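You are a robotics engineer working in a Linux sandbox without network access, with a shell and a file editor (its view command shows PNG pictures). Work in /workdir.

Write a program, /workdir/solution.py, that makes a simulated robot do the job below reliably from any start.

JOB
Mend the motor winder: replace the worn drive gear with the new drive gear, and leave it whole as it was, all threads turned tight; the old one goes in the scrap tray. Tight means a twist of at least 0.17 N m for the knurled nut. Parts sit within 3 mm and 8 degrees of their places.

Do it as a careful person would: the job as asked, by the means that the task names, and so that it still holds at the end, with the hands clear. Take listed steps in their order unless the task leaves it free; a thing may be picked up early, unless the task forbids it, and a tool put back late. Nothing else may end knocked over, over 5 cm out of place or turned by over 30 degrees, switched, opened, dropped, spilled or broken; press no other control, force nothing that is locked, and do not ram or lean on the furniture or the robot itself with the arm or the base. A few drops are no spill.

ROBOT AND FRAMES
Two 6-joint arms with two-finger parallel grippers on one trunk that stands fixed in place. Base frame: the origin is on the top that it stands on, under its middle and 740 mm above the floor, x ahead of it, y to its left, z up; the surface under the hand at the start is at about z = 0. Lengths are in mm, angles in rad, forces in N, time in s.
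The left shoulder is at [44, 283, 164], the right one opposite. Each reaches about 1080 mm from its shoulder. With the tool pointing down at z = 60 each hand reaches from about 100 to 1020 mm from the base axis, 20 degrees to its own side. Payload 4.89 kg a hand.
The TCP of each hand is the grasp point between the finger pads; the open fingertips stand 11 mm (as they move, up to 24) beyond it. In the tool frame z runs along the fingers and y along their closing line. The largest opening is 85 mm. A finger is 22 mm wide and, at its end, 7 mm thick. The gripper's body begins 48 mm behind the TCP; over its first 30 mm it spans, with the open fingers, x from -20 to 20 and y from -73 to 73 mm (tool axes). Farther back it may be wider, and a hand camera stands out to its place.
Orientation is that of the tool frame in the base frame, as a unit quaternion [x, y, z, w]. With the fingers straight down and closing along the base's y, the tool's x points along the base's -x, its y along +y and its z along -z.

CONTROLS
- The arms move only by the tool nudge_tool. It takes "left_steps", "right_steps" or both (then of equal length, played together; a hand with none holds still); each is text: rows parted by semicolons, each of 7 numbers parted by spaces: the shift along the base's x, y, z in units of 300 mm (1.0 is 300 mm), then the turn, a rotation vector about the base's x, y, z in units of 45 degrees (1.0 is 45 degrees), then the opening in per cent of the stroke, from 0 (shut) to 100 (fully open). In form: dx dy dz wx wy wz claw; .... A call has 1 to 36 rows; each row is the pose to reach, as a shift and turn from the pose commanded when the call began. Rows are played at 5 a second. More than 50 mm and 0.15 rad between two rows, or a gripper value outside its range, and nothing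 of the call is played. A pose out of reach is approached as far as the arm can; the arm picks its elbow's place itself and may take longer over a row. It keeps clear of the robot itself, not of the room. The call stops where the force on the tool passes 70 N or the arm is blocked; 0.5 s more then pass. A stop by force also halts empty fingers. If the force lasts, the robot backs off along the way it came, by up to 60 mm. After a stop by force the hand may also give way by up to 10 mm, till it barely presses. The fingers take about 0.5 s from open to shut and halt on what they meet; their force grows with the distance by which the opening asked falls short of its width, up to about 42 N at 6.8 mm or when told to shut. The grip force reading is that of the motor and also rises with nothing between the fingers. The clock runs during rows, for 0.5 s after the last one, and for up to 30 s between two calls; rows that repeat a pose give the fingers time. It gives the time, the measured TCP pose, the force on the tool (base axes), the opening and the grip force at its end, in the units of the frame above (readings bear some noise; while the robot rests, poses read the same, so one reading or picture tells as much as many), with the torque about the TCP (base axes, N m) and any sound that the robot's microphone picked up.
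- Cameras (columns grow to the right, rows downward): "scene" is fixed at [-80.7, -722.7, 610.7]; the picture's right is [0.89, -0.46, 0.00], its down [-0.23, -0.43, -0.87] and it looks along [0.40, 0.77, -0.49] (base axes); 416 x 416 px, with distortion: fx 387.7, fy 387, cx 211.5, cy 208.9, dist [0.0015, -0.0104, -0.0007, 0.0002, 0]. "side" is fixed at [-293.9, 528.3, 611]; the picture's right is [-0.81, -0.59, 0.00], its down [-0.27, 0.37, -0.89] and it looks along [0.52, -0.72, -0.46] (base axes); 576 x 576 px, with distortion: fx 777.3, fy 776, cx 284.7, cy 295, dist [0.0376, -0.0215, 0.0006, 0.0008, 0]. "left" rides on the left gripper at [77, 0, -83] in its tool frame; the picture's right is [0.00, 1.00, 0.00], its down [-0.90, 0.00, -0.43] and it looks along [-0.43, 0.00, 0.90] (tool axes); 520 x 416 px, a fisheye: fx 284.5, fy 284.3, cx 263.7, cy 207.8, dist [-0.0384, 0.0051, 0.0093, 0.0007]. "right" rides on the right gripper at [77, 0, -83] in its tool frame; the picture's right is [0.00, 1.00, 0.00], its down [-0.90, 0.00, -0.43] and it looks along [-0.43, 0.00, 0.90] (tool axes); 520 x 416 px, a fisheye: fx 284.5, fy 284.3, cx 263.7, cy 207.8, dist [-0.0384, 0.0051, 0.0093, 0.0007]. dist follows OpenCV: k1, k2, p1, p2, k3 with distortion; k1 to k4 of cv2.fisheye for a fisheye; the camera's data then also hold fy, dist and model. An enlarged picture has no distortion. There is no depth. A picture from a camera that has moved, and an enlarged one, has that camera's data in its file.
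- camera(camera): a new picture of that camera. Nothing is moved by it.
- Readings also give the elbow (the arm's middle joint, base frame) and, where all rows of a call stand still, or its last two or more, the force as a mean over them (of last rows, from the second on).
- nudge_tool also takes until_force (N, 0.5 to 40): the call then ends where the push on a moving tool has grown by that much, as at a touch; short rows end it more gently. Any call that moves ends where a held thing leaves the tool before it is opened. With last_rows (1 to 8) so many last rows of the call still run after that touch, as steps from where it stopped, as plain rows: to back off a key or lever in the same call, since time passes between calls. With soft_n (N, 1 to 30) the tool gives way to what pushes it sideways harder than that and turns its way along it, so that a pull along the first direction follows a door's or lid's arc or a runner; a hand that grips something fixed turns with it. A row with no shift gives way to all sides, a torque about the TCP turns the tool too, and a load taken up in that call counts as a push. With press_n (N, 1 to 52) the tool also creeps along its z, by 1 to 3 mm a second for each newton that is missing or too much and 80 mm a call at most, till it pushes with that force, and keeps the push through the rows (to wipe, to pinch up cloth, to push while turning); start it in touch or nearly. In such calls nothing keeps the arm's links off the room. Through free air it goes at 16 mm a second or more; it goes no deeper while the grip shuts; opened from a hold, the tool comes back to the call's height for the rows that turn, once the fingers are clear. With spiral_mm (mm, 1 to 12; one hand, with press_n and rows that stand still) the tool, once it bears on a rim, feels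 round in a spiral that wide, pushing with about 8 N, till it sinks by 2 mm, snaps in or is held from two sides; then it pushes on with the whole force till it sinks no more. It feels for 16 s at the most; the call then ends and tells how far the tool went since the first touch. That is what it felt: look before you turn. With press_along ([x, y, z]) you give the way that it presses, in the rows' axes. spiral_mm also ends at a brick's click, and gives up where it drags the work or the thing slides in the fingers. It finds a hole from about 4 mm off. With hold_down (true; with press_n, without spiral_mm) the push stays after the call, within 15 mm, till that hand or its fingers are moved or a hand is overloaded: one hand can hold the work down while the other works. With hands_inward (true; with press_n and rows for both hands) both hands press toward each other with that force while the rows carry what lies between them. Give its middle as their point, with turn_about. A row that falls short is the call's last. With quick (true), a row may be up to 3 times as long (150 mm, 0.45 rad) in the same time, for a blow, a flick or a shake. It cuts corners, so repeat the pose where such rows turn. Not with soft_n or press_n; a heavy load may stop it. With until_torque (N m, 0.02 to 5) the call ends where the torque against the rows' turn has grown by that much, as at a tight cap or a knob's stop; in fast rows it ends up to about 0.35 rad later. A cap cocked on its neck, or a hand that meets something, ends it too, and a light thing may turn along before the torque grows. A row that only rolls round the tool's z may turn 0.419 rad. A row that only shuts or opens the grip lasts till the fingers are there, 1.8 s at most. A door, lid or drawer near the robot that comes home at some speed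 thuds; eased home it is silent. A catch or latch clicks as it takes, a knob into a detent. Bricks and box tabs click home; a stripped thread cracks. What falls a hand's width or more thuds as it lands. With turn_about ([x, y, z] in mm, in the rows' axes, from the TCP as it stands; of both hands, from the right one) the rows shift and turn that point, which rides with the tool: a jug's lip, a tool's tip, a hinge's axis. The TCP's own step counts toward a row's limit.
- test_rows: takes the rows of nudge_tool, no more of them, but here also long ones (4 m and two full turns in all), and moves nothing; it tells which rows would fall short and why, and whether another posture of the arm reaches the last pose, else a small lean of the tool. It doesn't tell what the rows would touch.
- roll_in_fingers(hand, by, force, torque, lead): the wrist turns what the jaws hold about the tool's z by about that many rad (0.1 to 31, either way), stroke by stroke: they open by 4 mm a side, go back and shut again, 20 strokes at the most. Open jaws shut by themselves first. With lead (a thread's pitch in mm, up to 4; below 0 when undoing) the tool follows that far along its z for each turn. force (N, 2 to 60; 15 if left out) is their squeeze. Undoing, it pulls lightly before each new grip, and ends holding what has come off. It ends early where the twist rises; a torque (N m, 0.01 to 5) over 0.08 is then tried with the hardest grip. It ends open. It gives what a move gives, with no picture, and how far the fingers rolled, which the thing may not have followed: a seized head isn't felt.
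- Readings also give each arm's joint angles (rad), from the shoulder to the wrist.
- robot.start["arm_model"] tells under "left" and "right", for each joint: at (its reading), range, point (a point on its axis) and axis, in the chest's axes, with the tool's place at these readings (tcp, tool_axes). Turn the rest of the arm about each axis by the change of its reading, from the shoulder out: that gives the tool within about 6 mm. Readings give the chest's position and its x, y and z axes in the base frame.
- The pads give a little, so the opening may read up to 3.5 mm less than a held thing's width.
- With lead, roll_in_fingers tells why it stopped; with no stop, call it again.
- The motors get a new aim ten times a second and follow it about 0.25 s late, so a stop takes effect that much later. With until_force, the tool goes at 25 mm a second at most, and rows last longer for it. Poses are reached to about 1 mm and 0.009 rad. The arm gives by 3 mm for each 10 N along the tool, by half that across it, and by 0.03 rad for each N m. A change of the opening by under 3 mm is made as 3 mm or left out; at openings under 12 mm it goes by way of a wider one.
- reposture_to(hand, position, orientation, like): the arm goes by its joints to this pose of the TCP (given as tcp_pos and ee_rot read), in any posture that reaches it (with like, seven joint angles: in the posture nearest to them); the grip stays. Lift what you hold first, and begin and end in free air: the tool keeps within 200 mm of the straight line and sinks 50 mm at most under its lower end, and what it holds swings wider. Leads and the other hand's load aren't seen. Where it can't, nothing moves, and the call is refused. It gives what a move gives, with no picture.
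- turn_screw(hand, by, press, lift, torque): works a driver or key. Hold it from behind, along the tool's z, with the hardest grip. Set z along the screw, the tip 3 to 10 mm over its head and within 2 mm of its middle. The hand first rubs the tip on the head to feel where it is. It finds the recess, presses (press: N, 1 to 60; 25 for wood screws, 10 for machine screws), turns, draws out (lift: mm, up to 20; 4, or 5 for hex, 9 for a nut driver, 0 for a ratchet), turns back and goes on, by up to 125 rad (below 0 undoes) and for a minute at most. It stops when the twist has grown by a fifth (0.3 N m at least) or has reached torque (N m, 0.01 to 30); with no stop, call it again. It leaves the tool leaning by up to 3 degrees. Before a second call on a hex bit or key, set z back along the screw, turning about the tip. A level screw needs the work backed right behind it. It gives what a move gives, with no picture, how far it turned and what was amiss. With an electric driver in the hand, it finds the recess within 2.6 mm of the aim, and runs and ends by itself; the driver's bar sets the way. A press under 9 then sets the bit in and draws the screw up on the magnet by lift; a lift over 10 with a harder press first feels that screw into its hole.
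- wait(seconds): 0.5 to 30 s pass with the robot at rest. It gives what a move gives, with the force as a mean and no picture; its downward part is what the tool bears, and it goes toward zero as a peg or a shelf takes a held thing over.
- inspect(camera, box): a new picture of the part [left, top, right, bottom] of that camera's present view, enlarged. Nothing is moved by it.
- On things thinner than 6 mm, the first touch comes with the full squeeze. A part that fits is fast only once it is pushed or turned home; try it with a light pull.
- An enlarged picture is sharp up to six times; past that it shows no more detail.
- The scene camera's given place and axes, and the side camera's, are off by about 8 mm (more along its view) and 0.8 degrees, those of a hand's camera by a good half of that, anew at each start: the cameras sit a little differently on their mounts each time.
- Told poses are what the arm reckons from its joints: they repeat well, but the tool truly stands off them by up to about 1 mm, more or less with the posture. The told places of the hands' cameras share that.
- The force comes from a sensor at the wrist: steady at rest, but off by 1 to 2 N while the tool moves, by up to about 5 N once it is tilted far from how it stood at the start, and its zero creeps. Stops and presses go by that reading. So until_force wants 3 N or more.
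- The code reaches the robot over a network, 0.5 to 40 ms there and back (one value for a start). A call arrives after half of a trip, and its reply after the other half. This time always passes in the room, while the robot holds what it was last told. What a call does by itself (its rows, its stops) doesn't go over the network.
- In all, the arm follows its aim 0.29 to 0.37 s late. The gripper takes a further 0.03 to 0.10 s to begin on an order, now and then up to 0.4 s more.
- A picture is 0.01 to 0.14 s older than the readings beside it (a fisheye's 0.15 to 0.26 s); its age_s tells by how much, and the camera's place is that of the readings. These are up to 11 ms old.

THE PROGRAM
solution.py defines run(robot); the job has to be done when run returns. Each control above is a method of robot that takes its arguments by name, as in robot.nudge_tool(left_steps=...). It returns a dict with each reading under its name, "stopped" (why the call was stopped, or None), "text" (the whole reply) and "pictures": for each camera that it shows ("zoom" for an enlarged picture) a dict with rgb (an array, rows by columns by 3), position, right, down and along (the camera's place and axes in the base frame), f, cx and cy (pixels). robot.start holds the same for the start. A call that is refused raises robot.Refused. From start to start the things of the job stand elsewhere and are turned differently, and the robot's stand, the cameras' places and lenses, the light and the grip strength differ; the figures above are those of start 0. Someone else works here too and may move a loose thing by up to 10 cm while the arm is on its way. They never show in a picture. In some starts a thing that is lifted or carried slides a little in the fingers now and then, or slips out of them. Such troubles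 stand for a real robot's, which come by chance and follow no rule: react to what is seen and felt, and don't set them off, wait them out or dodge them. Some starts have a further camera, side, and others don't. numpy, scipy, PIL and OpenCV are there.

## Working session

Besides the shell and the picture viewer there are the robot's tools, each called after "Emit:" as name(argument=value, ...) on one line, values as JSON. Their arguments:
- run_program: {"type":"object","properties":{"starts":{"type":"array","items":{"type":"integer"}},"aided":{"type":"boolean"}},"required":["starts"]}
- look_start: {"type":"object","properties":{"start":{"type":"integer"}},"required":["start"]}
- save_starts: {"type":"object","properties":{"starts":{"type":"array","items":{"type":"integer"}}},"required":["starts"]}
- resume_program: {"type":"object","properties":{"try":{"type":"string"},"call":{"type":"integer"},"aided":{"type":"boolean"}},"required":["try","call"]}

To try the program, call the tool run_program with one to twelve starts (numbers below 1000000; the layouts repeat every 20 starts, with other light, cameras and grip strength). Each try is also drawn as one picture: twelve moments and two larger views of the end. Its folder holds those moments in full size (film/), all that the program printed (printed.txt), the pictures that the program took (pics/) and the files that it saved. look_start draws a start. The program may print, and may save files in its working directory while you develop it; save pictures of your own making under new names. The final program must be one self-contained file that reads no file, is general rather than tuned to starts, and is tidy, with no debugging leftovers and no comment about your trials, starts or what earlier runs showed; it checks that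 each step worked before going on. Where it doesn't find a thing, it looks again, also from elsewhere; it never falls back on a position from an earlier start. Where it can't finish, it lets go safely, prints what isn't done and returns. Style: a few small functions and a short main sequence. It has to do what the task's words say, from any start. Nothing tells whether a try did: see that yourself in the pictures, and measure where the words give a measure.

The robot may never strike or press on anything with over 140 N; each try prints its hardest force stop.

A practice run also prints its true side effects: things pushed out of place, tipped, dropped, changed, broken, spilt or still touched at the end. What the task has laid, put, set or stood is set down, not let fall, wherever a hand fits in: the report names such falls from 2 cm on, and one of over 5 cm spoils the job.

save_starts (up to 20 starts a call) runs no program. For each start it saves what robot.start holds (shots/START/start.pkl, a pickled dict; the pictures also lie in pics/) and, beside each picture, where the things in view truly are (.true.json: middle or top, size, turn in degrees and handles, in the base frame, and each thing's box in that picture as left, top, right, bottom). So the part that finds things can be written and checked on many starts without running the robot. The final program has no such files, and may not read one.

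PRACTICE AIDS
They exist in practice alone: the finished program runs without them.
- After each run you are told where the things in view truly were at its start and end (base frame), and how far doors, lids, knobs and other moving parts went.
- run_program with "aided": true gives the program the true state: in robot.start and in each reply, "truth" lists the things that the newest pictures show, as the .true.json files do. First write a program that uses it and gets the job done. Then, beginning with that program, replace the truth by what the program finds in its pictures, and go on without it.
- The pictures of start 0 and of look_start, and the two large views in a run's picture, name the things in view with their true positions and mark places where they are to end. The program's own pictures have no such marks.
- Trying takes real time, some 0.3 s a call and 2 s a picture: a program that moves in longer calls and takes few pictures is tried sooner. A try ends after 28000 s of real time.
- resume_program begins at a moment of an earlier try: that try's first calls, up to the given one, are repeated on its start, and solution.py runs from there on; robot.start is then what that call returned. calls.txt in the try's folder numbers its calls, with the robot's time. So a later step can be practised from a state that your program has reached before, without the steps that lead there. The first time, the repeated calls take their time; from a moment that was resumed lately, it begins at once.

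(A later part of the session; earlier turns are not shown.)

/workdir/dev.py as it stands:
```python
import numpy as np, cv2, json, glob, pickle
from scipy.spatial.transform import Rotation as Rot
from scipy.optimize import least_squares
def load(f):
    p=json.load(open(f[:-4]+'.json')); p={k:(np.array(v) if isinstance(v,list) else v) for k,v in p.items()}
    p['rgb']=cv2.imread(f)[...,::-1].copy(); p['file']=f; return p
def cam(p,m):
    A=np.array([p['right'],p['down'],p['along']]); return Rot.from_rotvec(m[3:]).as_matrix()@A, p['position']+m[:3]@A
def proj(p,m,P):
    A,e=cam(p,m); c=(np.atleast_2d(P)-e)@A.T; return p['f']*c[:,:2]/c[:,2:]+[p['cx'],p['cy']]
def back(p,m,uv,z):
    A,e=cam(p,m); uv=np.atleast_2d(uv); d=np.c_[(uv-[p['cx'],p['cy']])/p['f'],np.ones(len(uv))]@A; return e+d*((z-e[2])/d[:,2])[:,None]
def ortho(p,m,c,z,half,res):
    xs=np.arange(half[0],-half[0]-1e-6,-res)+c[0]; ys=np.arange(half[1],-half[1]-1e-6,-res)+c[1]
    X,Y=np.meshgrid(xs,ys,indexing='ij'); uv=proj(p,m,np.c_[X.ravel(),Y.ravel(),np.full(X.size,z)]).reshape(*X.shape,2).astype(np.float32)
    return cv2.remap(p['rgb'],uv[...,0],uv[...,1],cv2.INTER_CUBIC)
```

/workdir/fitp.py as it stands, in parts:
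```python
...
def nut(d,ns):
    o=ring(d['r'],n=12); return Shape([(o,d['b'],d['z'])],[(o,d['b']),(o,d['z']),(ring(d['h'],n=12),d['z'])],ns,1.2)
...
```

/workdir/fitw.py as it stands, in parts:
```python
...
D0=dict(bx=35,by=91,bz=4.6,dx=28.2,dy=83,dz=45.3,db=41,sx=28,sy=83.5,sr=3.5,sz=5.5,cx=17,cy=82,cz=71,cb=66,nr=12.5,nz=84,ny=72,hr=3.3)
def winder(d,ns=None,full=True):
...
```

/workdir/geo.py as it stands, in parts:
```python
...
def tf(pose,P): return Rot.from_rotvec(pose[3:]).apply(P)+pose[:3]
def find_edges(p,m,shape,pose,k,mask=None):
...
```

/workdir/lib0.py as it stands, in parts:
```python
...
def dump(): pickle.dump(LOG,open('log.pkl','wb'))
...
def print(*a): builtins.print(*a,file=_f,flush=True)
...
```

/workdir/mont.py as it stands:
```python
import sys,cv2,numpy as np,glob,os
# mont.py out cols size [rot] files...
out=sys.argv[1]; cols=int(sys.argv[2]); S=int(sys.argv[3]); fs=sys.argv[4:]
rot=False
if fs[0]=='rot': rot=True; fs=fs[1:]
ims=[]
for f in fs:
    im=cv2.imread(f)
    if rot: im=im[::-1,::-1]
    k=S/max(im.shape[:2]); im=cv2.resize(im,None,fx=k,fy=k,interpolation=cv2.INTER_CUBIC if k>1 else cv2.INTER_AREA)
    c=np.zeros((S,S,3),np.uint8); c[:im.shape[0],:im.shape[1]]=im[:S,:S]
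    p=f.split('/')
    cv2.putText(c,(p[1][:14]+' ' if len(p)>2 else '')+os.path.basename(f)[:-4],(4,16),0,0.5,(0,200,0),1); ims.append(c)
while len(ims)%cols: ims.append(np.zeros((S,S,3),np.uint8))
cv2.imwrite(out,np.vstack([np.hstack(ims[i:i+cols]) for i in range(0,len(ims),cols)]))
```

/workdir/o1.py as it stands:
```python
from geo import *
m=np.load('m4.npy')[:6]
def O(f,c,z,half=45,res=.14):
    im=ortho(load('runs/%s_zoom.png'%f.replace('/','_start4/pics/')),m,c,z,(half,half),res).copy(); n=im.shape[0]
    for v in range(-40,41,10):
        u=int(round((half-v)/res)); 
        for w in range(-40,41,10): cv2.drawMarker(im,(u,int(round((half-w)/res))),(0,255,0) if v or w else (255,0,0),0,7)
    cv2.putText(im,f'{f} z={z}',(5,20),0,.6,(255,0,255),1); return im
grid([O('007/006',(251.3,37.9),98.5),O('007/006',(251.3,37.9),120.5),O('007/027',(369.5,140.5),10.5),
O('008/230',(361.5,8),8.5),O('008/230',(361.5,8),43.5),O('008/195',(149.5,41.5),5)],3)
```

```bash
cd /workdir; grep -v "\-12.0, 77" runs/010_start4/log.txt | cut -c1-200
```

```text
left t 2.5 p [480.1, 289.9, 480.7] e [0.23, 0.11, 0.0] F [-0.5, 0.0, -0.4] T [-0.02, -0.06, -0.01] op 85.1 ff 0.1 stop 
[-0.007, -0.113, 0.0, 1.328, 1.215, 1.574, -0.009]
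(125, 157) [(-90, [24]), (-45, [24]), (0, [24]), (45, []), (90, [0]), (135, [0]), (180, [-24])]
(124, 154) [(-90, [24]), (-45, [24]), (0, [24]), (45, []), (90, [0]), (135, [0]), (180, [-24])]
(167, 181) [(-90, [0]), (-45, [24]), (0, [0]), (45, []), (90, [0]), (135, [0]), (180, [0])]
(154, 146) [(-90, [0]), (-45, [12]), (0, [0]), (45, [0]), (90, [0]), (135, [0]), (180, [0])]
(143, 125) [(-90, [0]), (-45, [12]), (0, [0]), (45, [0]), (90, [0]), (135, [0]), (180, [0])]
(115, 149) [(-90, [24]), (-45, [24]), (0, []), (45, []), (90, [0]), (135, [0]), (180, [])]
(290, 279) [(-90, [0]), (-45, [0]), (0, [0]), (45, [0]), (90, [0]), (135, [0]), (180, [0])]
(192, 254) [(-90, []), (-45, [24]), (0, [24]), (45, [24]), (90, []), (135, [-12]), (180, [-12])]
(224, 267) [(-90, [0]), (-45, [0]), (0, [12]), (45, [0]), (90, [0]), (135, [0]), (180, [0])]
(118, -240) [(-90, [-12]), (-45, [-24]), (0, []), (45, [24]), (90, [12]), (135, [24]), (180, [])]
(79, -72) [(-90, [0]), (-45, [12]), (0, [0]), (45, []), (90, [0]), (135, [0]), (180, [0])]
(110, -11) [(-90, [0]), (-45, [0]), (0, [0]), (45, [0]), (90, [-24]), (135, [0]), (180, [0])]
step t 15.1 p [251.2, 131.9, 130.8] e [0.04, 0.11, 44.77] F [0.2, -0.2, 0.6] T [0.0, 0.02, 0.0] op 36.4 ff 0.1 stop 
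step t 16.0 p [251.8, 132.0, 120.5] e [0.0, 0.0, 44.77] F [-0.5, -0.1, 0.9] T [0.0, -0.06, 0.03] op 36.4 ff 0.1 stop 
step t 16.8 p [251.3, 131.6, 111.2] e [0.04, 0.11, 44.77] F [-0.2, -0.6, 0.8] T [0.09, -0.03, 0.01] op 36.4 ff 0.0 stop 
step t 17.6 p [251.4, 131.9, 106.6] e [0.0, 0.0, 44.77] F [0.1, -0.3, 0.9] T [0.05, 0.03, 0.01] op 36.4 ff 0.0 stop 
step t 18.5 p [251.5, 131.7, 101.3] e [0.04, 0.11, 44.77] F [-0.1, -0.5, 0.7] T [0.07, -0.01, 0.01] op 36.4 ff 0.0 stop 
step t 19.3 p [251.6, 131.9, 97.2] e [0.0, 0.0, 44.77] F [-0.1, -1.0, 0.3] T [0.15, -0.02, 0.02] op 36.4 ff 0.0 stop 
zero t 20.4 p [251.5, 131.8, 97.1] e [0.0, 0.0, 44.77] F [-0.1, -0.3, 0.5] T [0.04, -0.01, 0.01] op 36.4 ff 0.1 stop 
zero t 21.4 p [251.5, 131.8, 97.1] e [0.0, 0.0, 44.77] F [0.2, -0.6, 0.5] T [0.08, 0.02, 0.01] op 36.4 ff 0.0 stop 
zero t 22.4 p [251.5, 131.8, 97.1] e [0.0, 0.0, 44.77] F [0.0, -0.5, 0.1] T [0.07, 0.0, 0.01] op 36.4 ff 0.1 stop 
zero t 23.5 p [251.5, 131.8, 97.1] e [0.0, 0.0, 44.77] F [0.2, -0.9, 0.5] T [0.14, 0.03, 0.01] op 36.4 ff 0.1 stop 
close t 24.7 p [251.9, 131.5, 97.2] e [-0.11, 0.04, 44.77] F [2.0, -2.2, 0.8] T [0.04, -0.03, 0.02] op 24.9 ff 40.7 stop 
undo t 25.6 p [251.9, 131.5, 97.2] e [-0.1, 0.05, 47.8] F [4.5, -3.8, 0.9] T [0.07, 0.08, -0.04] op 24.9 ff 40.7 stop 
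undo t 26.4 p [251.9, 131.5, 97.3] e [-0.1, 0.05, 50.93] F [4.5, -4.1, 1.0] T [0.16, 0.1, -0.03] op 24.9 ff 40.7 stop 
undo t 27.2 p [251.9, 131.5, 97.3] e [-0.26, 0.0, 53.9] F [4.3, -3.8, 0.8] T [0.06, 0.05, -0.02] op 24.9 ff 40.5 stop 
undo t 28.1 p [251.9, 131.4, 97.3] e [-0.16, -0.05, 56.82] F [3.6, -3.5, 1.0] T [0.05, -0.03, -0.02] op 24.9 ff 40.9 stop 
undo t 28.9 p [252.0, 131.4, 97.3] e [-0.2, 0.11, 59.9] F [4.5, -3.9, 1.3] T [0.06, 0.07, -0.01] op 24.9 ff 40.7 stop 
undo t 29.8 p [252.0, 131.4, 97.3] e [-0.2, 0.12, 62.93] F [4.5, -4.1, 1.2] T [0.08, 0.06, -0.01] op 24.9 ff 41.8 stop 
undo t 30.6 p [252.0, 131.4, 97.3] e [-0.19, 0.12, 65.76] F [3.8, -3.7, 1.5] T [0.04, -0.07, 0.0] op 24.9 ff 40.6 stop 
undo t 31.4 p [252.0, 131.4, 97.3] e [-0.19, 0.13, 68.9] F [4.5, -3.6, 0.8] T [0.03, 0.04, -0.02] op 24.9 ff 40.6 stop 
undo t 32.3 p [252.0, 131.4, 97.3] e [-0.19, 0.13, 71.77] F [4.2, -4.1, 0.6] T [0.1, 0.01, -0.02] op 24.9 ff 40.5 stop 
undo t 33.1 p [252.0, 131.4, 97.3] e [-0.25, 0.05, 75.05] F [3.9, -3.8, 0.6] T [0.07, -0.02, 0.0] op 24.9 ff 40.4 stop 
undo t 33.9 p [252.1, 131.4, 97.3] e [-0.18, 0.14, 78.07] F [4.2, -3.7, 0.8] T [0.06, -0.01, -0.01] op 24.9 ff 41.0 stop 
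undo t 34.8 p [252.1, 131.4, 97.3] e [-0.17, 0.15, 80.76] F [3.9, -3.7, 0.8] T [0.07, -0.03, -0.01] op 24.9 ff 40.8 stop 
undo t 36.4 p [252.5, 131.7, 97.6] e [-0.05, 0.34, 164.83] F [3.2, -4.8, 0.2] T [0.24, -0.37, -0.02] op 24.9 ff 40.7 stop 
fast t 38.5 p [251.9, 131.7, 97.2] e [-0.25, -0.04, 36.36] F [-0.6, 0.0, 0.1] T [0.14, -0.13, -0.09] op 24.9 ff 40.7 stop ): the torque grew by the amount asked; th
stopped in row 8 (right hand): the torque grew by the amount asked; the commanded pose is now the measured one
   T knurled nut [252.0, 132.0, 77.0] -98.0 0 [71.0, 84.0]
undo t 39.9 p [252.4, 131.5, 97.4] e [-0.31, 0.1, 127.02] F [0.6, -0.1, 0.2] T [0.01, 0.01, -0.01] op 24.9 ff 40.3 stop 
slow t 43.2 p [251.9, 131.7, 97.2] e [-0.33, 0.1, 32.77] F [-1.0, 1.2, 0.6] T [0.05, -0.16, -0.07] op 24.9 ff 40.5 stop d): the torque grew by the amount asked; t
   T knurled nut [252.0, 132.0, 77.0] -102.0 0 [71.0, 84.0]
do t 44.0 p [251.8, 131.7, 97.2] e [-0.44, 0.12, 30.27] F [-0.1, -1.3, 0.9] T [0.28, 0.15, 0.1] op 24.9 ff 40.8 stop 
   T knurled nut [252.0, 132.0, 77.0] -104.0 0 [71.0, 84.0]
do t 44.9 p [251.9, 131.8, 97.2] e [-0.33, 0.08, 27.41] F [-0.4, -0.8, 0.6] T [0.29, 0.06, 0.17] op 24.9 ff 41.4 stop 
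do t 45.8 p [251.8, 131.8, 97.2] e [-0.45, 0.1, 24.35] F [-0.9, -0.3, 0.5] T [0.2, 0.01, 0.2] op 24.9 ff 40.8 stop 
do t 46.6 p [251.8, 131.8, 97.1] e [-0.32, 0.18, 21.45] F [-0.4, 0.2, 0.4] T [0.07, -0.03, 0.28] op 24.9 ff 40.7 stop 
   T knurled nut [252.0, 132.0, 77.0] -113.0 0 [71.0, 84.0]
do t 47.5 p [251.8, 131.8, 97.1] e [-0.45, 0.07, 18.64] F [1.1, -0.6, -0.2] T [-0.04, 0.03, 0.31] op 24.9 ff 40.4 stop 
do t 48.4 p [251.8, 131.8, 97.1] e [-0.34, 0.05, 15.51] F [-0.2, -0.4, 0.3] T [0.07, -0.05, 0.3] op 24.9 ff 40.5 stop 
do t 49.2 p [251.8, 131.8, 97.1] e [-0.33, 0.15, 12.74] F [0.9, -0.6, 0.5] T [-0.04, 0.04, 0.35] op 24.9 ff 40.7 stop 
   T knurled nut [252.0, 132.0, 77.0] -120.0 0 [71.0, 84.0]
do t 50.1 p [251.7, 131.8, 97.1] e [-0.33, 0.14, 9.52] F [-0.1, -0.2, 0.5] T [0.21, 0.05, 0.29] op 24.9 ff 41.1 stop 
do t 50.9 p [251.7, 131.8, 97.1] e [-0.22, 0.24, 6.65] F [0.5, -0.9, 0.8] T [-0.05, 0.04, 0.21] op 24.9 ff 40.4 stop 
do t 51.8 p [251.7, 131.9, 97.1] e [-0.22, 0.24, 3.09] F [-0.2, -0.5, 0.5] T [0.17, 0.08, 0.2] op 24.4 ff 41.0 stop 
   T knurled nut [252.0, 132.0, 77.0] -121.0 0 [71.0, 84.0]
do t 52.6 p [251.6, 131.9, 97.1] e [-0.23, 0.23, 0.23] F [-0.9, -0.9, 1.8] T [-0.06, -0.04, 0.15] op 24.1 ff 40.4 stop 
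do t 53.5 p [251.6, 131.9, 97.1] e [-0.24, 0.34, -2.86] F [0.0, 0.5, 0.2] T [-0.08, 0.01, 0.09] op 24.1 ff 41.2 stop 
do t 54.3 p [251.6, 132.0, 97.1] e [-0.25, 0.33, -5.85] F [0.2, 0.3, 0.5] T [0.15, 0.1, 0.1] op 23.5 ff 41.0 stop 
   T knurled nut [252.0, 132.0, 77.0] -121.0 0 [71.0, 84.0]
do t 55.2 p [251.5, 132.0, 97.1] e [-0.14, 0.33, -8.38] F [-0.2, -0.8, 1.1] T [0.04, -0.05, 0.33] op 23.2 ff 40.7 stop 
do t 56.1 p [251.5, 132.0, 97.1] e [-0.15, 0.33, -11.25] F [1.4, 0.6, 0.7] T [0.17, 0.04, 0.41] op 23.2 ff 41.2 stop 
do t 56.9 p [251.5, 132.1, 97.1] e [-0.14, 0.21, -14.36] F [-0.2, 2.3, 0.7] T [0.08, 0.18, 0.33] op 23.2 ff 41.3 stop 
   T knurled nut [252.0, 132.0, 77.0] -126.0 0 [71.0, 84.0]
do t 57.8 p [251.5, 132.1, 97.0] e [-0.16, 0.32, -17.02] F [0.2, -0.8, 1.4] T [-0.1, 0.06, 0.49] op 23.2 ff 40.5 stop 
do t 58.7 p [251.5, 132.2, 97.0] e [-0.27, 0.19, -20.15] F [1.3, 5.7, 0.4] T [-0.04, 0.11, 0.45] op 23.2 ff 41.3 stop 
do t 59.6 p [251.5, 132.2, 97.0] e [-0.14, 0.09, -22.96] F [-1.0, 2.4, 0.6] T [0.13, -0.03, 0.57] op 23.2 ff 40.9 stop 
   T knurled nut [252.0, 132.0, 77.0] -134.0 0 [71.0, 84.0]
do t 60.5 p [251.5, 132.2, 97.0] e [-0.05, 0.22, -25.77] F [0.3, 3.5, 0.4] T [-0.04, 0.2, 0.55] op 23.2 ff 40.7 stop 
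do t 61.3 p [251.4, 132.2, 97.1] e [-0.11, -0.03, -29.07] F [1.6, 5.2, 0.6] T [0.05, 0.1, 0.58] op 23.5 ff 40.5 stop 
do t 62.1 p [251.4, 132.2, 97.1] e [-0.03, 0.11, -31.69] F [1.0, 5.3, 0.6] T [-0.06, 0.23, 0.6] op 23.5 ff 40.8 stop 
   T knurled nut [252.0, 132.0, 77.0] -141.0 0 [71.0, 84.0]
do t 63.0 p [251.4, 132.2, 97.1] e [-0.08, -0.14, -34.8] F [-0.2, 3.6, 0.2] T [0.12, 0.01, 0.68] op 23.5 ff 41.3 stop 
do t 63.9 p [251.6, 132.1, 97.1] e [0.0, 0.0, -37.45] F [0.1, 2.6, 0.7] T [0.26, -0.09, 0.63] op 23.5 ff 41.7 stop 
do t 64.7 p [252.1, 131.9, 97.2] e [0.07, 0.15, -40.96] F [0.0, 1.4, 1.6] T [0.01, 0.18, 0.61] op 24.1 ff 40.4 stop 
   T knurled nut [252.0, 132.0, 77.0] -146.0 0 [71.0, 84.0]
do t 65.6 p [252.1, 132.1, 97.2] e [-0.26, 0.02, -44.05] F [0.4, 0.9, 0.6] T [-0.02, 0.06, 0.58] op 24.4 ff 41.0 stop 
do t 66.4 p [252.0, 132.2, 97.1] e [-0.26, 0.01, -47.03] F [0.1, -0.3, 0.6] T [0.07, 0.0, 0.59] op 24.4 ff 41.3 stop 
do t 67.3 p [251.9, 132.3, 97.1] e [-0.15, 0.06, -50.05] F [-0.2, 0.1, 0.1] T [0.07, -0.06, 0.51] op 24.9 ff 40.8 stop 
   T knurled nut [252.0, 132.0, 77.0] -147.0 0 [71.0, 84.0]
do t 68.2 p [252.3, 131.9, 97.1] e [-0.2, 0.15, -53.08] F [0.9, 3.2, 0.5] T [0.06, 0.1, 0.46] op 24.9 ff 41.3 stop 
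do t 69.0 p [252.3, 131.9, 97.1] e [-0.21, 0.15, -56.21] F [0.4, -0.6, 0.2] T [0.3, -0.2, 0.35] op 24.9 ff 40.9 stop 
```

```bash
cd /workdir && python mont.py m1.png 4 480 runs/009_start4/pics/{253,256,268,271,273,356,359,362}_zoom.png runs/008_start4/pics/{218,225,230,238}_zoom.png; cat runs/009_start4/pics/253_zoom.json
```

```text
{"position": [250.1, 1.7, 216.5], "right": [-1.0, 0.0056, -0.001], "down": [0.0047, 0.9026, 0.4303], "along": [0.0033, 0.4303, -0.9026], "f": 384.0, "cx": 267.9, "cy": 254.9, "age_s": 0.22}
```

View /workdir/m1.png

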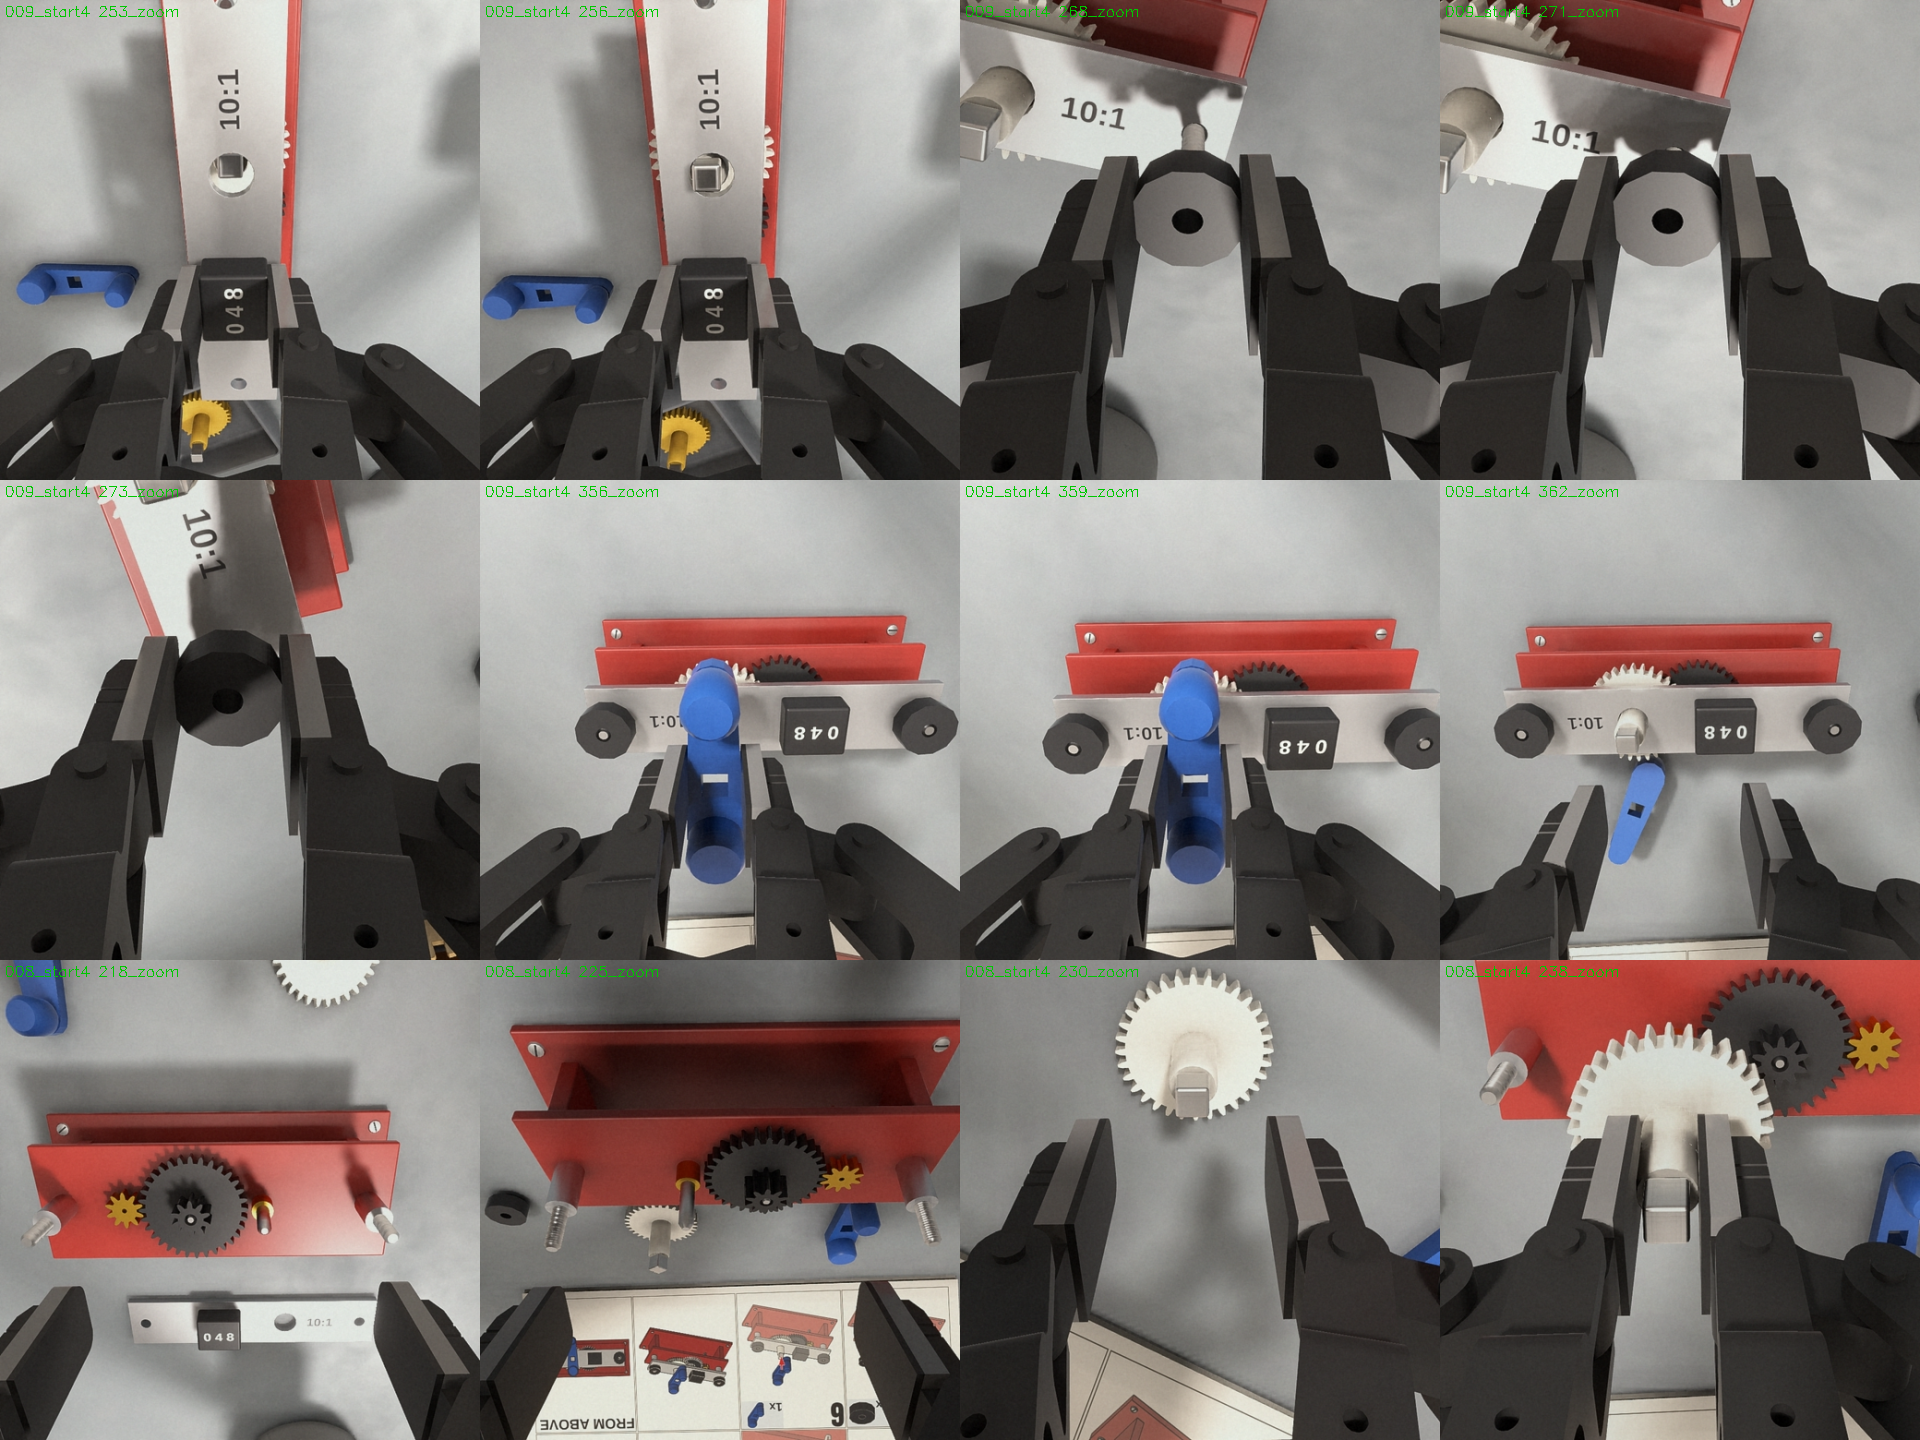

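```bash
cd /workdir && cat > t1.py <<'EOF'
from fitw import *
pics=[(load('runs/007_start4/pics/%s_zoom.png'%n),True) for n in('003','006','008','010')]+[(load('runs/008_start4/pics/%s_zoom.png'%n),False) for n in('218','220','222','225')]
for p,f in pics: print(p['position'],p['right'],p['f'],p['cx'],p['cy'],p['age_s'])
D=dict(D0,bx=36,by=92,bz=4,dx=29,dy=84,dz=45,sy=84,sr=3.2,sz=4.7)
names=[n for n in D0 if n not in('ny','cz')]
for sel,tilt in ((range(8),0),(range(8),1),(range(4),0),(range(4),1),(range(4,7),0)):
    P=[pics[i] for i in sel]
    x=np.r_[np.load('m4.npy')[:9],0,0,0,[D[n] for n in names]]; x0=x.copy()
    ns={f:winder(D0,None,f).ns for f in(0,1)}
    def shp(x,f): return winder({**D,**dict(zip(names,x[12:]))},ns[f],f)
    for k in (4,3,2,2):
        E=[find_edges(p,x[:6],shp(x,f),x[6:12],k,mask) for p,f in P]
        def res(x):
            S={f:shp(x,f) for f in(0,1)}
            return np.concatenate([w*((proj(p,x[:6],tf(x[6:12],S[f].P[i]))-q)*n).sum(1) for (p,f),(i,q,n,w) in zip(P,E)]+[x[9:11]*(0 if tilt else 1e3),(x-x0)[12:]*.5])
        s=least_squares(res,x,loss='cauchy',f_scale=.25*k,x_scale='jac',max_nfev=8); x=s.x
    print(list(sel),tilt,x[:12].round(4).tolist(),np.median(np.abs(s.fun)))
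    if tilt and len(P)==8: print(dict(zip(names,x[12:].round(2).tolist())))
EOF
python t1.py; grep -n "nudge\|inspect" runs/007_start4/calls.txt | head -12
```

```text
[172.6  60.  256.7] [ 3.e-04  1.e+00 -1.e-04] 443.0 268.4 289.3 0.227
[251.  -18.2 256.8] [-1.      0.0018  0.0021] 443.0 268.4 289.3 0.238
[328.7  59.9 257.1] [-1.1e-03 -1.0e+00 -7.0e-04] 443.0 268.4 289.3 0.226
[251.1 138.1 256.8] [ 1.     -0.0037 -0.0018] 443.0 268.4 289.3 0.245
[329.   50.2 222. ] [ 0.0036 -1.      0.0017] 443.0 268.4 289.3 0.226
[251.2 -28.2 221.9] [-1.     -0.0043 -0.0023] 443.0 268.4 289.3 0.245
[173.4  49.5 221.9] [-0.0051  1.     -0.0019] 443.0 268.4 289.3 0.23
[113.2  49.3 148. ] [-3.8e-03  1.0e+00 -4.0e-04] 443.0 268.4 289.3 0.227
[0, 1, 2, 3, 4, 5, 6, 7] 0 [4.4937, 7.3812, -3.0131, -0.0073, -0.003, -0.0072, 251.2491, 59.709, 0.4477, -0.0034, 0.0005, 0.0076] 0.26064617862827505
[0, 1, 2, 3, 4, 5, 6, 7] 1 [4.4882, 7.385, -3.0152, -0.0073, -0.003, -0.0071, 251.2464, 59.7084, 0.4485, -0.0035, 0.0006, 0.0077] 0.2611425841077141
{'bx': 36.05, 'by': 92.09, 'bz': 4.04, 'dx': 28.92, 'dy': 83.88, 'dz': 45.14, 'db': 41.03, 'sx': 27.96, 'sy': 84.23, 'sr': 3.15, 'sz': 5.01, 'cx': 17.02, 'cy': 82.08, 'cb': 66.84, 'nr': 12.52, 'nz': 84.1, 'hr': 2.07}
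[0, 1, 2, 3] 0 [18.4312, 14.8145, -8.8696, -0.0172, 0.0808, -0.1891, 251.1849, 59.707, 7.7195, -0.0018, 0.0007, -0.1937] 0.17112204007806092
[0, 1, 2, 3] 1 [15.5566, 14.6132, -10.1141, -0.0173, 0.0632, -0.1513, 251.195, 59.7223, 8.766, -0.0019, 0.0008, -0.152] 0.17247722428527093
[4, 5, 6] 0 [-6.3894, 25.7288, -45.7743, 0.0023, -0.0585, 0.0723, 250.3142, 59.9358, 52.3576, -0.0053, 0.0001, 0.1006] 0.2138866865032546
1:1 1.8 s nudge_tool
2:2 3.9 s nudge_tool
3:3 3.9 s inspect
4:4 5.5 s nudge_tool
5:5 5.6 s inspect
6:6 7.2 s nudge_tool
7:7 7.3 s inspect
8:8 10.5 s nudge_tool
9:9 10.6 s inspect
10:10 13.6 s nudge_tool
11:11 14.6 s nudge_tool
12:12 16.1 s nudge_tool
```

```bash
cd /workdir && cat > t2.py <<'EOF'
from fitp import *
import glob
D=dict(r=12.5,b=4,z=13,h=3.3); S=nut(D,None)
for mm in (m,np.array([4.4882, 7.385, -3.0152, -0.0073, -0.003, -0.0071])):
  for f in sorted(glob.glob('runs/010_start4/pics/*zoom.png'))[:12:2]+['runs/009_start4/pics/%d_zoom.png'%n for n in (317,335,347)]:
    p=load(f); best=None
    yaw=np.degrees(np.arctan2(p['right'][1],p['right'][0]))-90
    y0=132 if p['position'][1]+77*np.sin(np.radians(yaw))>60 else -12
    for a in range(0,30,5):
        x=np.array([252,y0,71.3,0,0,np.radians(a)]); x0=x.copy()
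        for k in (6,4,2,2):
            i,q,n,w=find_edges(p,mm,S,x,k)
            r=lambda v:w*((proj(p,mm,tf(np.r_[v[:2],71.3,0,0,v[2]],S.P[i]))-q)*n).sum(1)
            s=least_squares(r,x[[0,1,5]],loss='cauchy',f_scale=.25*k,x_scale='jac'); x[[0,1,5]]=s.x
        sc=(w*(np.abs(s.fun)<.7)).sum()
        if best is None or sc>best[0]: best=(sc,x.copy())
    print(f[5:],round(yaw),p['position'],round(best[0]),best[1][:2].round(2))
EOF
python t2.py; head -12 runs/007_start4/log.txt | cut -c1-200; head -30 runs/007_start4/solution.py >/dev/null; grep -n "def run" -A8 runs/007_start4/solution.py
```

```text
010_start4/pics/234_zoom.png 37 [188.2  85.4 179.3] 77 [251.53 132.15]
010_start4/pics/240_zoom.png 30 [183.3  92.9 179.5] 68 [251.49 132.21]
010_start4/pics/249_zoom.png 13 [174.7 115.3 179.3] 71 [251.28 132.12]
010_start4/pics/258_zoom.png -6 [173.1 140.3 179.7] 67 [251.31 132.1 ]
010_start4/pics/267_zoom.png -23 [178.8 163.  179.2] 63 [251.54 132.14]
010_start4/pics/276_zoom.png -41 [192.2 182.9 179.1] 71 [251.41 131.93]
009_start4/pics/317_zoom.png -230 [299.9 -71.6 184.7] 66 [250.78 -12.1 ]
009_start4/pics/335_zoom.png -164 [325.2 153.6 202. ] 21 [252.   132.33]
009_start4/pics/347_zoom.png 58 [212.1  66.3 187.5] 78 [251.21 132.27]
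010_start4/pics/234_zoom.png 37 [188.2  85.4 179.3] 78 [251.53 132.02]
010_start4/pics/240_zoom.png 30 [183.3  92.9 179.5] 76 [251.47 132.1 ]
010_start4/pics/249_zoom.png 13 [174.7 115.3 179.3] 74 [251.22 132.  ]
010_start4/pics/258_zoom.png -6 [173.1 140.3 179.7] 66 [251.22 132.01]
010_start4/pics/267_zoom.png -23 [178.8 163.  179.2] 64 [251.43 132.07]
010_start4/pics/276_zoom.png -41 [192.2 182.9 179.1] 73 [251.27 131.9 ]
009_start4/pics/317_zoom.png -230 [299.9 -71.6 184.7] 63 [250.93 -12.08]
009_start4/pics/335_zoom.png -164 [325.2 153.6 202. ] 19 [252.34 132.51]
009_start4/pics/347_zoom.png 58 [212.1  66.3 187.5] 80 [251.26 132.15]
down t 22.2 p [369.7, 140.6, 24.2] e [-0.11, 0.11, -0.0] F [-0.5, -0.8, 1.3] T [0.11, -0.05, 0.01] op 20.4 ff 40.9 stop stopped in row 1 (right hand): the force on the tool changed by as muc
grip t 35.8 p [252.1, -12.3, 96.9] e [0.07, 0.09, -104.95] F [-2.0, 0.9, 1.5] T [0.0, 0.02, -0.01] op 24.1 ff 41.3 stop 
probe t 36.8 p [252.1, -12.3, 96.9] e [0.07, 0.09, -104.54] F [-0.9, -0.1, 1.0] T [0.04, -0.04, -0.04] op 24.1 ff 40.6 stop 
probe t 37.8 p [252.1, -12.3, 96.9] e [0.07, 0.09, -103.07] F [-0.6, -0.5, 0.5] T [0.06, 0.01, -0.02] op 24.1 ff 41.0 stop 
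probe t 38.9 p [252.1, -12.3, 97.0] e [0.07, 0.09, -100.39] F [-0.1, -0.7, 1.3] T [0.05, 0.01, -0.04] op 24.1 ff 40.6 stop 
probe t 39.9 p [252.1, -12.3, 97.0] e [0.08, 0.09, -97.22] F [1.0, 0.2, 0.2] T [0.08, 0.21, -0.02] op 24.1 ff 40.8 stop 
probe t 40.9 p [252.1, -12.3, 97.0] e [0.16, 0.0, -92.43] F [0.5, -0.6, 0.9] T [0.06, -0.01, 0.04] op 24.1 ff 40.4 stop 
probe t 42.0 p [252.2, -12.3, 97.0] e [0.16, -0.0, -87.0] F [-0.6, -1.7, 2.3] T [0.13, -0.1, 0.02] op 24.1 ff 40.7 stop 
probe t 43.0 p [252.2, -12.3, 97.0] e [0.16, -0.01, -80.59] F [0.5, -0.5, 0.6] T [0.06, 0.06, 0.0] op 24.1 ff 40.8 stop 
probe t 44.1 p [252.2, -12.3, 97.0] e [0.16, -0.02, -72.91] F [-0.1, -0.3, 0.6] T [0.05, -0.05, 0.0] op 24.1 ff 40.7 stop 
turned t 47.1 p [251.8, -12.3, 97.5] e [0.33, -0.16, -164.94] F [-0.5, -0.8, 2.7] T [0.24, 0.2, -0.03] op 24.1 ff 40.7 stop 
grip t 53.5 p [252.2, -12.0, 98.1] e [-0.14, -0.18, -105.11] F [-1.9, 0.1, 0.3] T [0.14, 0.04, -0.02] op 24.9 ff 40.3 stop 
76:def run(robot):
77-    a=Arm(robot,'right')
78-    a.go([400,60,400]); a.go([252,60,175],0,hold=1)
79-    for yaw in (0,90,180,-90):
80-        if yaw: a.go(yaw=yaw,astep=23,hold=1)
81-        snap(robot,'cal%d'%yaw,W)
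82-    a.go([252,38,160],0,g=45); a.go([252,38,109]); a.go(g=0,hold=2); a.go([252,38,150],hold=1); snap(robot,'crankheld',Z)
83-    put(robot,a,370,140,24,0)
84-    undo(robot,a,252,-12,True); a.go([252,-12,150],hold=1); snap(robot,'nutheld',Z); put(robot,a,250,-110,26,90)
```

```bash
cd /workdir && cat > t3.py <<'EOF'
from dev import *
import re
DOWN=Rot.from_quat([0,1,0,0])
rows=[]
for run in ('010_start4','009_start4'):
    L=open(f'runs/{run}/log.txt').read().split('\n'); calls=[l.split() for l in open(f'runs/{run}/calls.txt')]
    times=[float(c[1]) for c in calls if c[3]=='inspect']; files=sorted(glob.glob(f'runs/{run}/pics/*zoom.png')); times=times[-len(files):]
    R=[(float(m.group(1)),eval(m.group(2)),eval(m.group(3))) for m in (re.search(r' t ([\d.]+) p (\[.*?\]) e (\[.*?\])',l) for l in L) if m]
    for t,f in zip(times,files):
        c=[r for r in R if -0.01<=t-r[0]<0.16]
        if c:
            p=load(f); r=Rot.from_euler('xyz',c[0][2],degrees=True)*DOWN; d=p['position']-c[0][1]
            A=r.inv().apply(np.array([p['right'],p['down'],p['along']]))
            print(f[5:],c[0][2][2],r.inv().apply(d).round(2),A[0].round(4),A[2].round(4)); rows.append((r,d))
M=np.vstack([np.c_[r.as_matrix(),np.eye(3)[:,:2]] for r,d in rows]); b=np.concatenate([d for r,d in rows]); x=np.linalg.lstsq(M,b,rcond=None)[0]; print(x,np.abs(M@x-b).max())
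for s in range(8):
    d=pickle.load(open(f'shots/{s}/start.pkl','rb'))
    for h in('left','right'):
        r=Rot.from_quat(d[h+'_ee_rot']); p=d['pictures'][h]; print(s,h,r.inv().apply(np.array(p['position'])-d[h+'_tcp_pos']).round(2),r.inv().apply(p['along']).round(4),r.inv().apply(p['right']).round(4))
EOF
python t3.py
```

```text
010_start4/pics/234_zoom.png 36.36 [ 78.69   0.12 -82.16] [6.3e-03 1.0e+00 8.0e-04] [-0.43    0.0019  0.9029]
010_start4/pics/238_zoom.png 32.77 [ 79.11   0.65 -81.97] [ 1.9e-03  1.0e+00 -3.0e-04] [-0.4314  0.001   0.9023]
010_start4/pics/240_zoom.png 30.27 [ 78.89   0.39 -82.14] [-0.      1.0001 -0.002 ] [-0.4316  0.0018  0.902 ]
010_start4/pics/244_zoom.png 21.45 [ 79.06   0.52 -82.16] [1.0000e-03 1.0001e+00 5.0000e-04] [-4.320e-01 -1.000e-04  9.019e-01]
010_start4/pics/249_zoom.png 12.74 [ 79.06   0.44 -82.  ] [-1.1e-03  1.0e+00 -3.0e-04] [-4.302e-01 -2.000e-04  9.027e-01]
010_start4/pics/253_zoom.png 3.09 [ 7.944e+01  5.000e-02 -8.197e+01] [ 5.e-04  1.e+00 -5.e-04] [-4.310e-01  7.000e-04  9.024e-01]
010_start4/pics/258_zoom.png -5.85 [ 79.41  -0.1  -82.14] [-5.0e-04  1.0e+00 -1.7e-03] [-0.4312  0.0013  0.9022]
010_start4/pics/262_zoom.png -14.36 [ 78.98  -0.11 -82.01] [1.e-04 1.e+00 7.e-04] [-4.298e-01 -5.000e-04  9.029e-01]
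010_start4/pics/267_zoom.png -22.96 [ 79.08  -0.2  -82.08] [-0.0012  1.     -0.0013] [-4.307e-01  7.000e-04  9.025e-01]
010_start4/pics/271_zoom.png -31.69 [ 79.12  -0.25 -81.95] [-7.e-04  1.e+00  3.e-04] [-4.309e-01 -5.000e-04  9.024e-01]
010_start4/pics/276_zoom.png -40.96 [ 78.88  -0.65 -81.69] [-3.0000e-04  1.0001e+00 -6.0000e-04] [-4.303e-01  4.000e-04  9.027e-01]
010_start4/pics/280_zoom.png -50.05 [ 78.85  -0.5  -81.82] [-1.9e-03  1.0e+00  5.0e-04] [-0.4306 -0.0013  0.9025]
009_start4/pics/256_zoom.png 89.68 [ 78.14   1.16 -81.88] [-2.e-04  1.e+00  6.e-04] [-4.313e-01 -7.000e-04  9.022e-01]
009_start4/pics/271_zoom.png -164.94 [ 77.17  -0.52 -82.09] [1.e-03 1.e+00 2.e-04] [-4.293e-01  3.000e-04  9.032e-01]
009_start4/pics/273_zoom.png -104.79 [ 77.99  -0.76 -82.02] [9.e-04 1.e+00 2.e-04] [-4.307e-01  2.000e-04  9.025e-01]
009_start4/pics/279_zoom.png -104.79 [ 78.1   -1.   -81.82] [-8.e-04  1.e+00 -2.e-04] [-4.316e-01 -2.000e-04  9.021e-01]
009_start4/pics/284_zoom.png -104.95 [ 78.1   -0.9  -82.08] [-1.6e-03  1.0e+00 -7.0e-04] [-4.298e-01 -1.000e-04  9.029e-01]
009_start4/pics/290_zoom.png -104.96 [ 78.28  -0.87 -81.91] [-1.1000e-03  1.0001e+00  1.0000e-03] [-0.4324 -0.0014  0.9018]
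009_start4/pics/295_zoom.png -105.12 [ 77.94  -0.96 -81.85] [-1.0e-04  1.0e+00  1.2e-03] [-0.4307 -0.0011  0.9025]
009_start4/pics/300_zoom.png -105.21 [ 77.91  -0.9  -81.98] [-1.e-03  1.e+00 -9.e-04] [-4.305e-01  3.000e-04  9.025e-01]
009_start4/pics/306_zoom.png -104.79 [ 77.82  -0.71 -81.98] [-1.2e-03  1.0e+00 -9.0e-04] [-4.314e-01  3.000e-04  9.022e-01]
009_start4/pics/311_zoom.png -105.2 [ 77.91  -1.02 -81.9 ] [ 3.0e-04  1.0e+00 -2.5e-03] [-0.4308  0.0024  0.9024]
009_start4/pics/317_zoom.png 129.18 [ 77.34  -0.26 -81.84] [0.0119 0.9999 0.0012] [-0.4304  0.0039  0.9027]
009_start4/pics/338_zoom.png -164.02 [ 77.34  -0.41 -81.95] [-3.0000e-04  1.0001e+00 -5.0000e-04] [-4.297e-01  3.000e-04  9.030e-01]
009_start4/pics/341_zoom.png -94.62 [ 78.01  -0.94 -82.04] [ 6.0e-04  1.0e+00 -1.8e-03] [-0.4297  0.0019  0.903 ]
009_start4/pics/344_zoom.png -95.11 [ 78.4   -0.86 -81.7 ] [1.000e-03 9.999e-01 5.000e-04] [-4.317e-01  1.000e-04  9.020e-01]
009_start4/pics/347_zoom.png 57.65 [ 78.43   0.79 -81.94] [8.e-04 1.e+00 6.e-04] [-4.307e-01 -2.000e-04  9.025e-01]
009_start4/pics/359_zoom.png 0.11 [ 7.88e+01  5.00e-02 -8.19e+01] [-5.e-04  1.e+00 -6.e-04] [-4.298e-01  4.000e-04  9.029e-01]
[ 7.81682725e+01 -5.64236130e-02 -8.19652020e+01 -8.89530982e-01
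  1.30536190e-01] 0.6387622360160776
0 left [ 76.74  -0.69 -82.35] [-4.318e-01 -4.000e-04  9.020e-01] [-1.e-03  1.e+00 -1.e-04]
0 right [ 76.3   0.1 -82.6] [-4.321e-01  4.000e-04  9.018e-01] [-6.e-04  1.e+00 -8.e-04]
1 left [ 76.7    0.48 -82.2 ] [-0.4292  0.0011  0.9032] [ 7.e-04  1.e+00 -8.e-04]
1 right [ 7.804e+01  4.000e-02 -8.256e+01] [-4.294e-01 -4.000e-04  9.032e-01] [-7.e-04  1.e+00  1.e-04]
2 left [ 77.4  -0.5 -82.4] [-0.43    0.0018  0.9029] [ 8.0e-04  1.0e+00 -1.6e-03]
2 right [ 76.23  -0.33 -82.65] [-0.4289  0.0011  0.9034] [ 9.e-04  1.e+00 -9.e-04]
3 left [ 77.3   0.  -82.4] [-4.299e-01 -1.000e-04  9.028e-01] [-1.2e-03  1.0e+00 -4.0e-04]
3 right [ 76.4   -0.75 -82.8 ] [-4.296e-01  8.000e-04  9.030e-01] [-5.0e-04  1.0e+00 -1.1e-03]
4 left [ 76.97   0.68 -82.05] [-0.4314  0.0015  0.9022] [ 0.0012  1.     -0.001 ]
4 right [ 79.04   0.   -81.96] [-4.302e-01 -2.000e-04  9.028e-01] [-3.e-04  1.e+00  2.e-04]
5 left [ 77.   -0.7 -82.4] [-4.305e-01  8.000e-04  9.026e-01] [-9.0e-04  1.0e+00 -1.3e-03]
5 right [ 76.03   0.22 -82.65] [-4.295e-01  4.000e-04  9.031e-01] [-0.0017  1.     -0.0013]
6 left [ 77.04  -0.44 -82.46] [-0.4303 -0.0018  0.9027] [-0.0012  1.      0.0013]
6 right [ 76.    -0.23 -82.6 ] [-4.297e-01 -7.000e-04  9.029e-01] [-1.e-03  1.e+00  3.e-04]
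7 left [ 76.4   0.  -82.3] [-4.303e-01 -3.000e-04  9.027e-01] [-7.e-04  1.e+00  0.e+00]
7 right [ 77.1   0.9 -82.6] [-4.307e-01 -8.000e-04  9.025e-01] [-2.e-03  1.e+00 -1.e-04]
```

```bash
mkdir -p /workdir/old && cd /workdir && mv ba0.py ex1.py ex2.py ex3.py fitp.py fitw.py geo.py dev.py lib0.py o1.py t1.py t2.py t3.py m4.npy old/ && cat > col.py <<'EOF'
import numpy as np, cv2, pickle
from scipy.spatial.transform import Rotation
inv=np.linalg.inv
def motion(v):
    T=np.eye(4); T[:3,:3]=cv2.Rodrigues(np.array(v[3:],float))[0]; T[:3,3]=v[:3]; return T
def pose(x=0,y=0,z=0,yaw=0): return motion([x,y,z,0,0,np.radians(yaw)])
DOWN=np.diag([-1.,1,-1,1])
def tool(x,y,z,yaw=0,lean=0): return pose(x,y,z,yaw)@motion([0,0,0,0,np.radians(lean),0])@DOWN
def heading(T): return (np.degrees(np.arctan2(-T[0,1],T[1,1]))+135)%360-135
def rotvec(T): return Rotation.from_matrix(T[:3,:3]).as_rotvec()
def read(s,side='right'):
    T=np.eye(4); T[:3,:3]=Rotation.from_quat(s[side+'_ee_rot']).as_matrix(); T[:3,3]=s[side+'_tcp_pos']; return T
def path(a,b,claw,n=None,hold=0):
    ya,yb=heading(a),heading(b); la,lb=(rotvec(pose(yaw=-y)@T@DOWN) for y,T in((ya,a),(yb,b))); d=b[:3,3]-a[:3,3]
    n=n or int(max(np.linalg.norm(d)/45,np.hypot(np.radians(yb-ya),np.linalg.norm(lb-la))/.14))+1
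    return [[*(d*f/300),*(rotvec(pose(yaw=ya+f*(yb-ya))@motion([0,0,0,*(la+f*(lb-la))])@DOWN@inv(a))*4/np.pi),claw] for f in [(i+1)/n for i in range(n)]+[1]*hold]
def text(rows): return ';'.join(' '.join('%.5f'%v for v in r) for r in rows)
LOG=[]
class H:
    def __init__(s,r): s.r=r; s.s=r.start
    def go(s,T,claw=100,hold=0):
        s.s=s.r.nudge_tool(right_steps=text(path(read(s.s),T,claw,hold=hold)))
        return np.linalg.norm(read(s.s)[:3,3]-T[:3,3])<3
    def look(s,tag,P,rad):
        T=read(s.s); p0=s.r.start['pictures']['right']; C=np.eye(4); C[:3,:3]=np.array([p0['right'],p0['down'],p0['along']]).T; C[:3,3]=p0['position']
        C=T@inv(read(s.r.start))@C; c=(inv(C)@[*P,1])[:3]; th=np.arctan2(np.hypot(c[0],c[1]),c[2]); uv=p0['f']*th*c[:2]/np.hypot(c[0],c[1])+[p0['cx'],p0['cy']]
        h=min(p0['f']*np.arctan(rad/np.linalg.norm(c)),200); uv=np.clip(uv,h,np.array([520,416])-h)
        box=[int(v) for v in(*(uv-h),*(uv+h))]
        o=s.r.inspect(camera='right',box=box); p=dict(o['pictures']['zoom']); p.update(tag=tag,truth=o.get('truth'),tcp=T,opening=s.s['right_opening'],box=box,P=P,rad=rad); LOG.append(p)
        pickle.dump(dict(start={k:v for k,v in s.r.start.items() if k!='pictures'},cam0={k:v for k,v in p0.items() if k!='rgb'},pics=LOG),open('log.pkl','wb'))
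        return {t['name']:t for t in o['truth'] if 'centre' in t or 'top' in t}
def run(robot):
    h=H(robot); T={}
    h.s=robot.nudge_tool(right_steps=text(path(read(h.s),tool(265,10,400,0,12),100,9,2)),left_steps=text(path(read(h.s,'left'),tool(480,290,480),100,9,2)))
    for y in(-170,20,200): T.update(h.look('survey',[220,y,0],210))
    x,y,_=T['winder cover']['centre']
    for yaw,dy,z in((180,45,190),(180,-45,160),(90,0,170),(0,-45,190),(0,45,160)):
        h.go(tool(x,y+dy,z,yaw),hold=2); h.look('cal',[x,y,60],115)
    h.go(tool(x,y,160,90),40)
    if 'new drive gear' in T:
        g=T['new drive gear']['centre']; h.go(tool(g[0],g[1],160,90),40,2); h.look('gear160',[g[0],g[1],10],70)
        h.go(tool(g[0],g[1],100,90),40,2); h.look('gear100',[g[0],g[1],15],45); h.go(tool(g[0],g[1],160,90),40)
    if 'scrap tray' in T:
        g=T['scrap tray'].get('centre') or T['scrap tray']['top']; h.go(tool(g[0],g[1],160,90),40,2); h.look('tray',[g[0],g[1],15],110)
EOF
cp col.py solution.py
```

```text
(no output)
```

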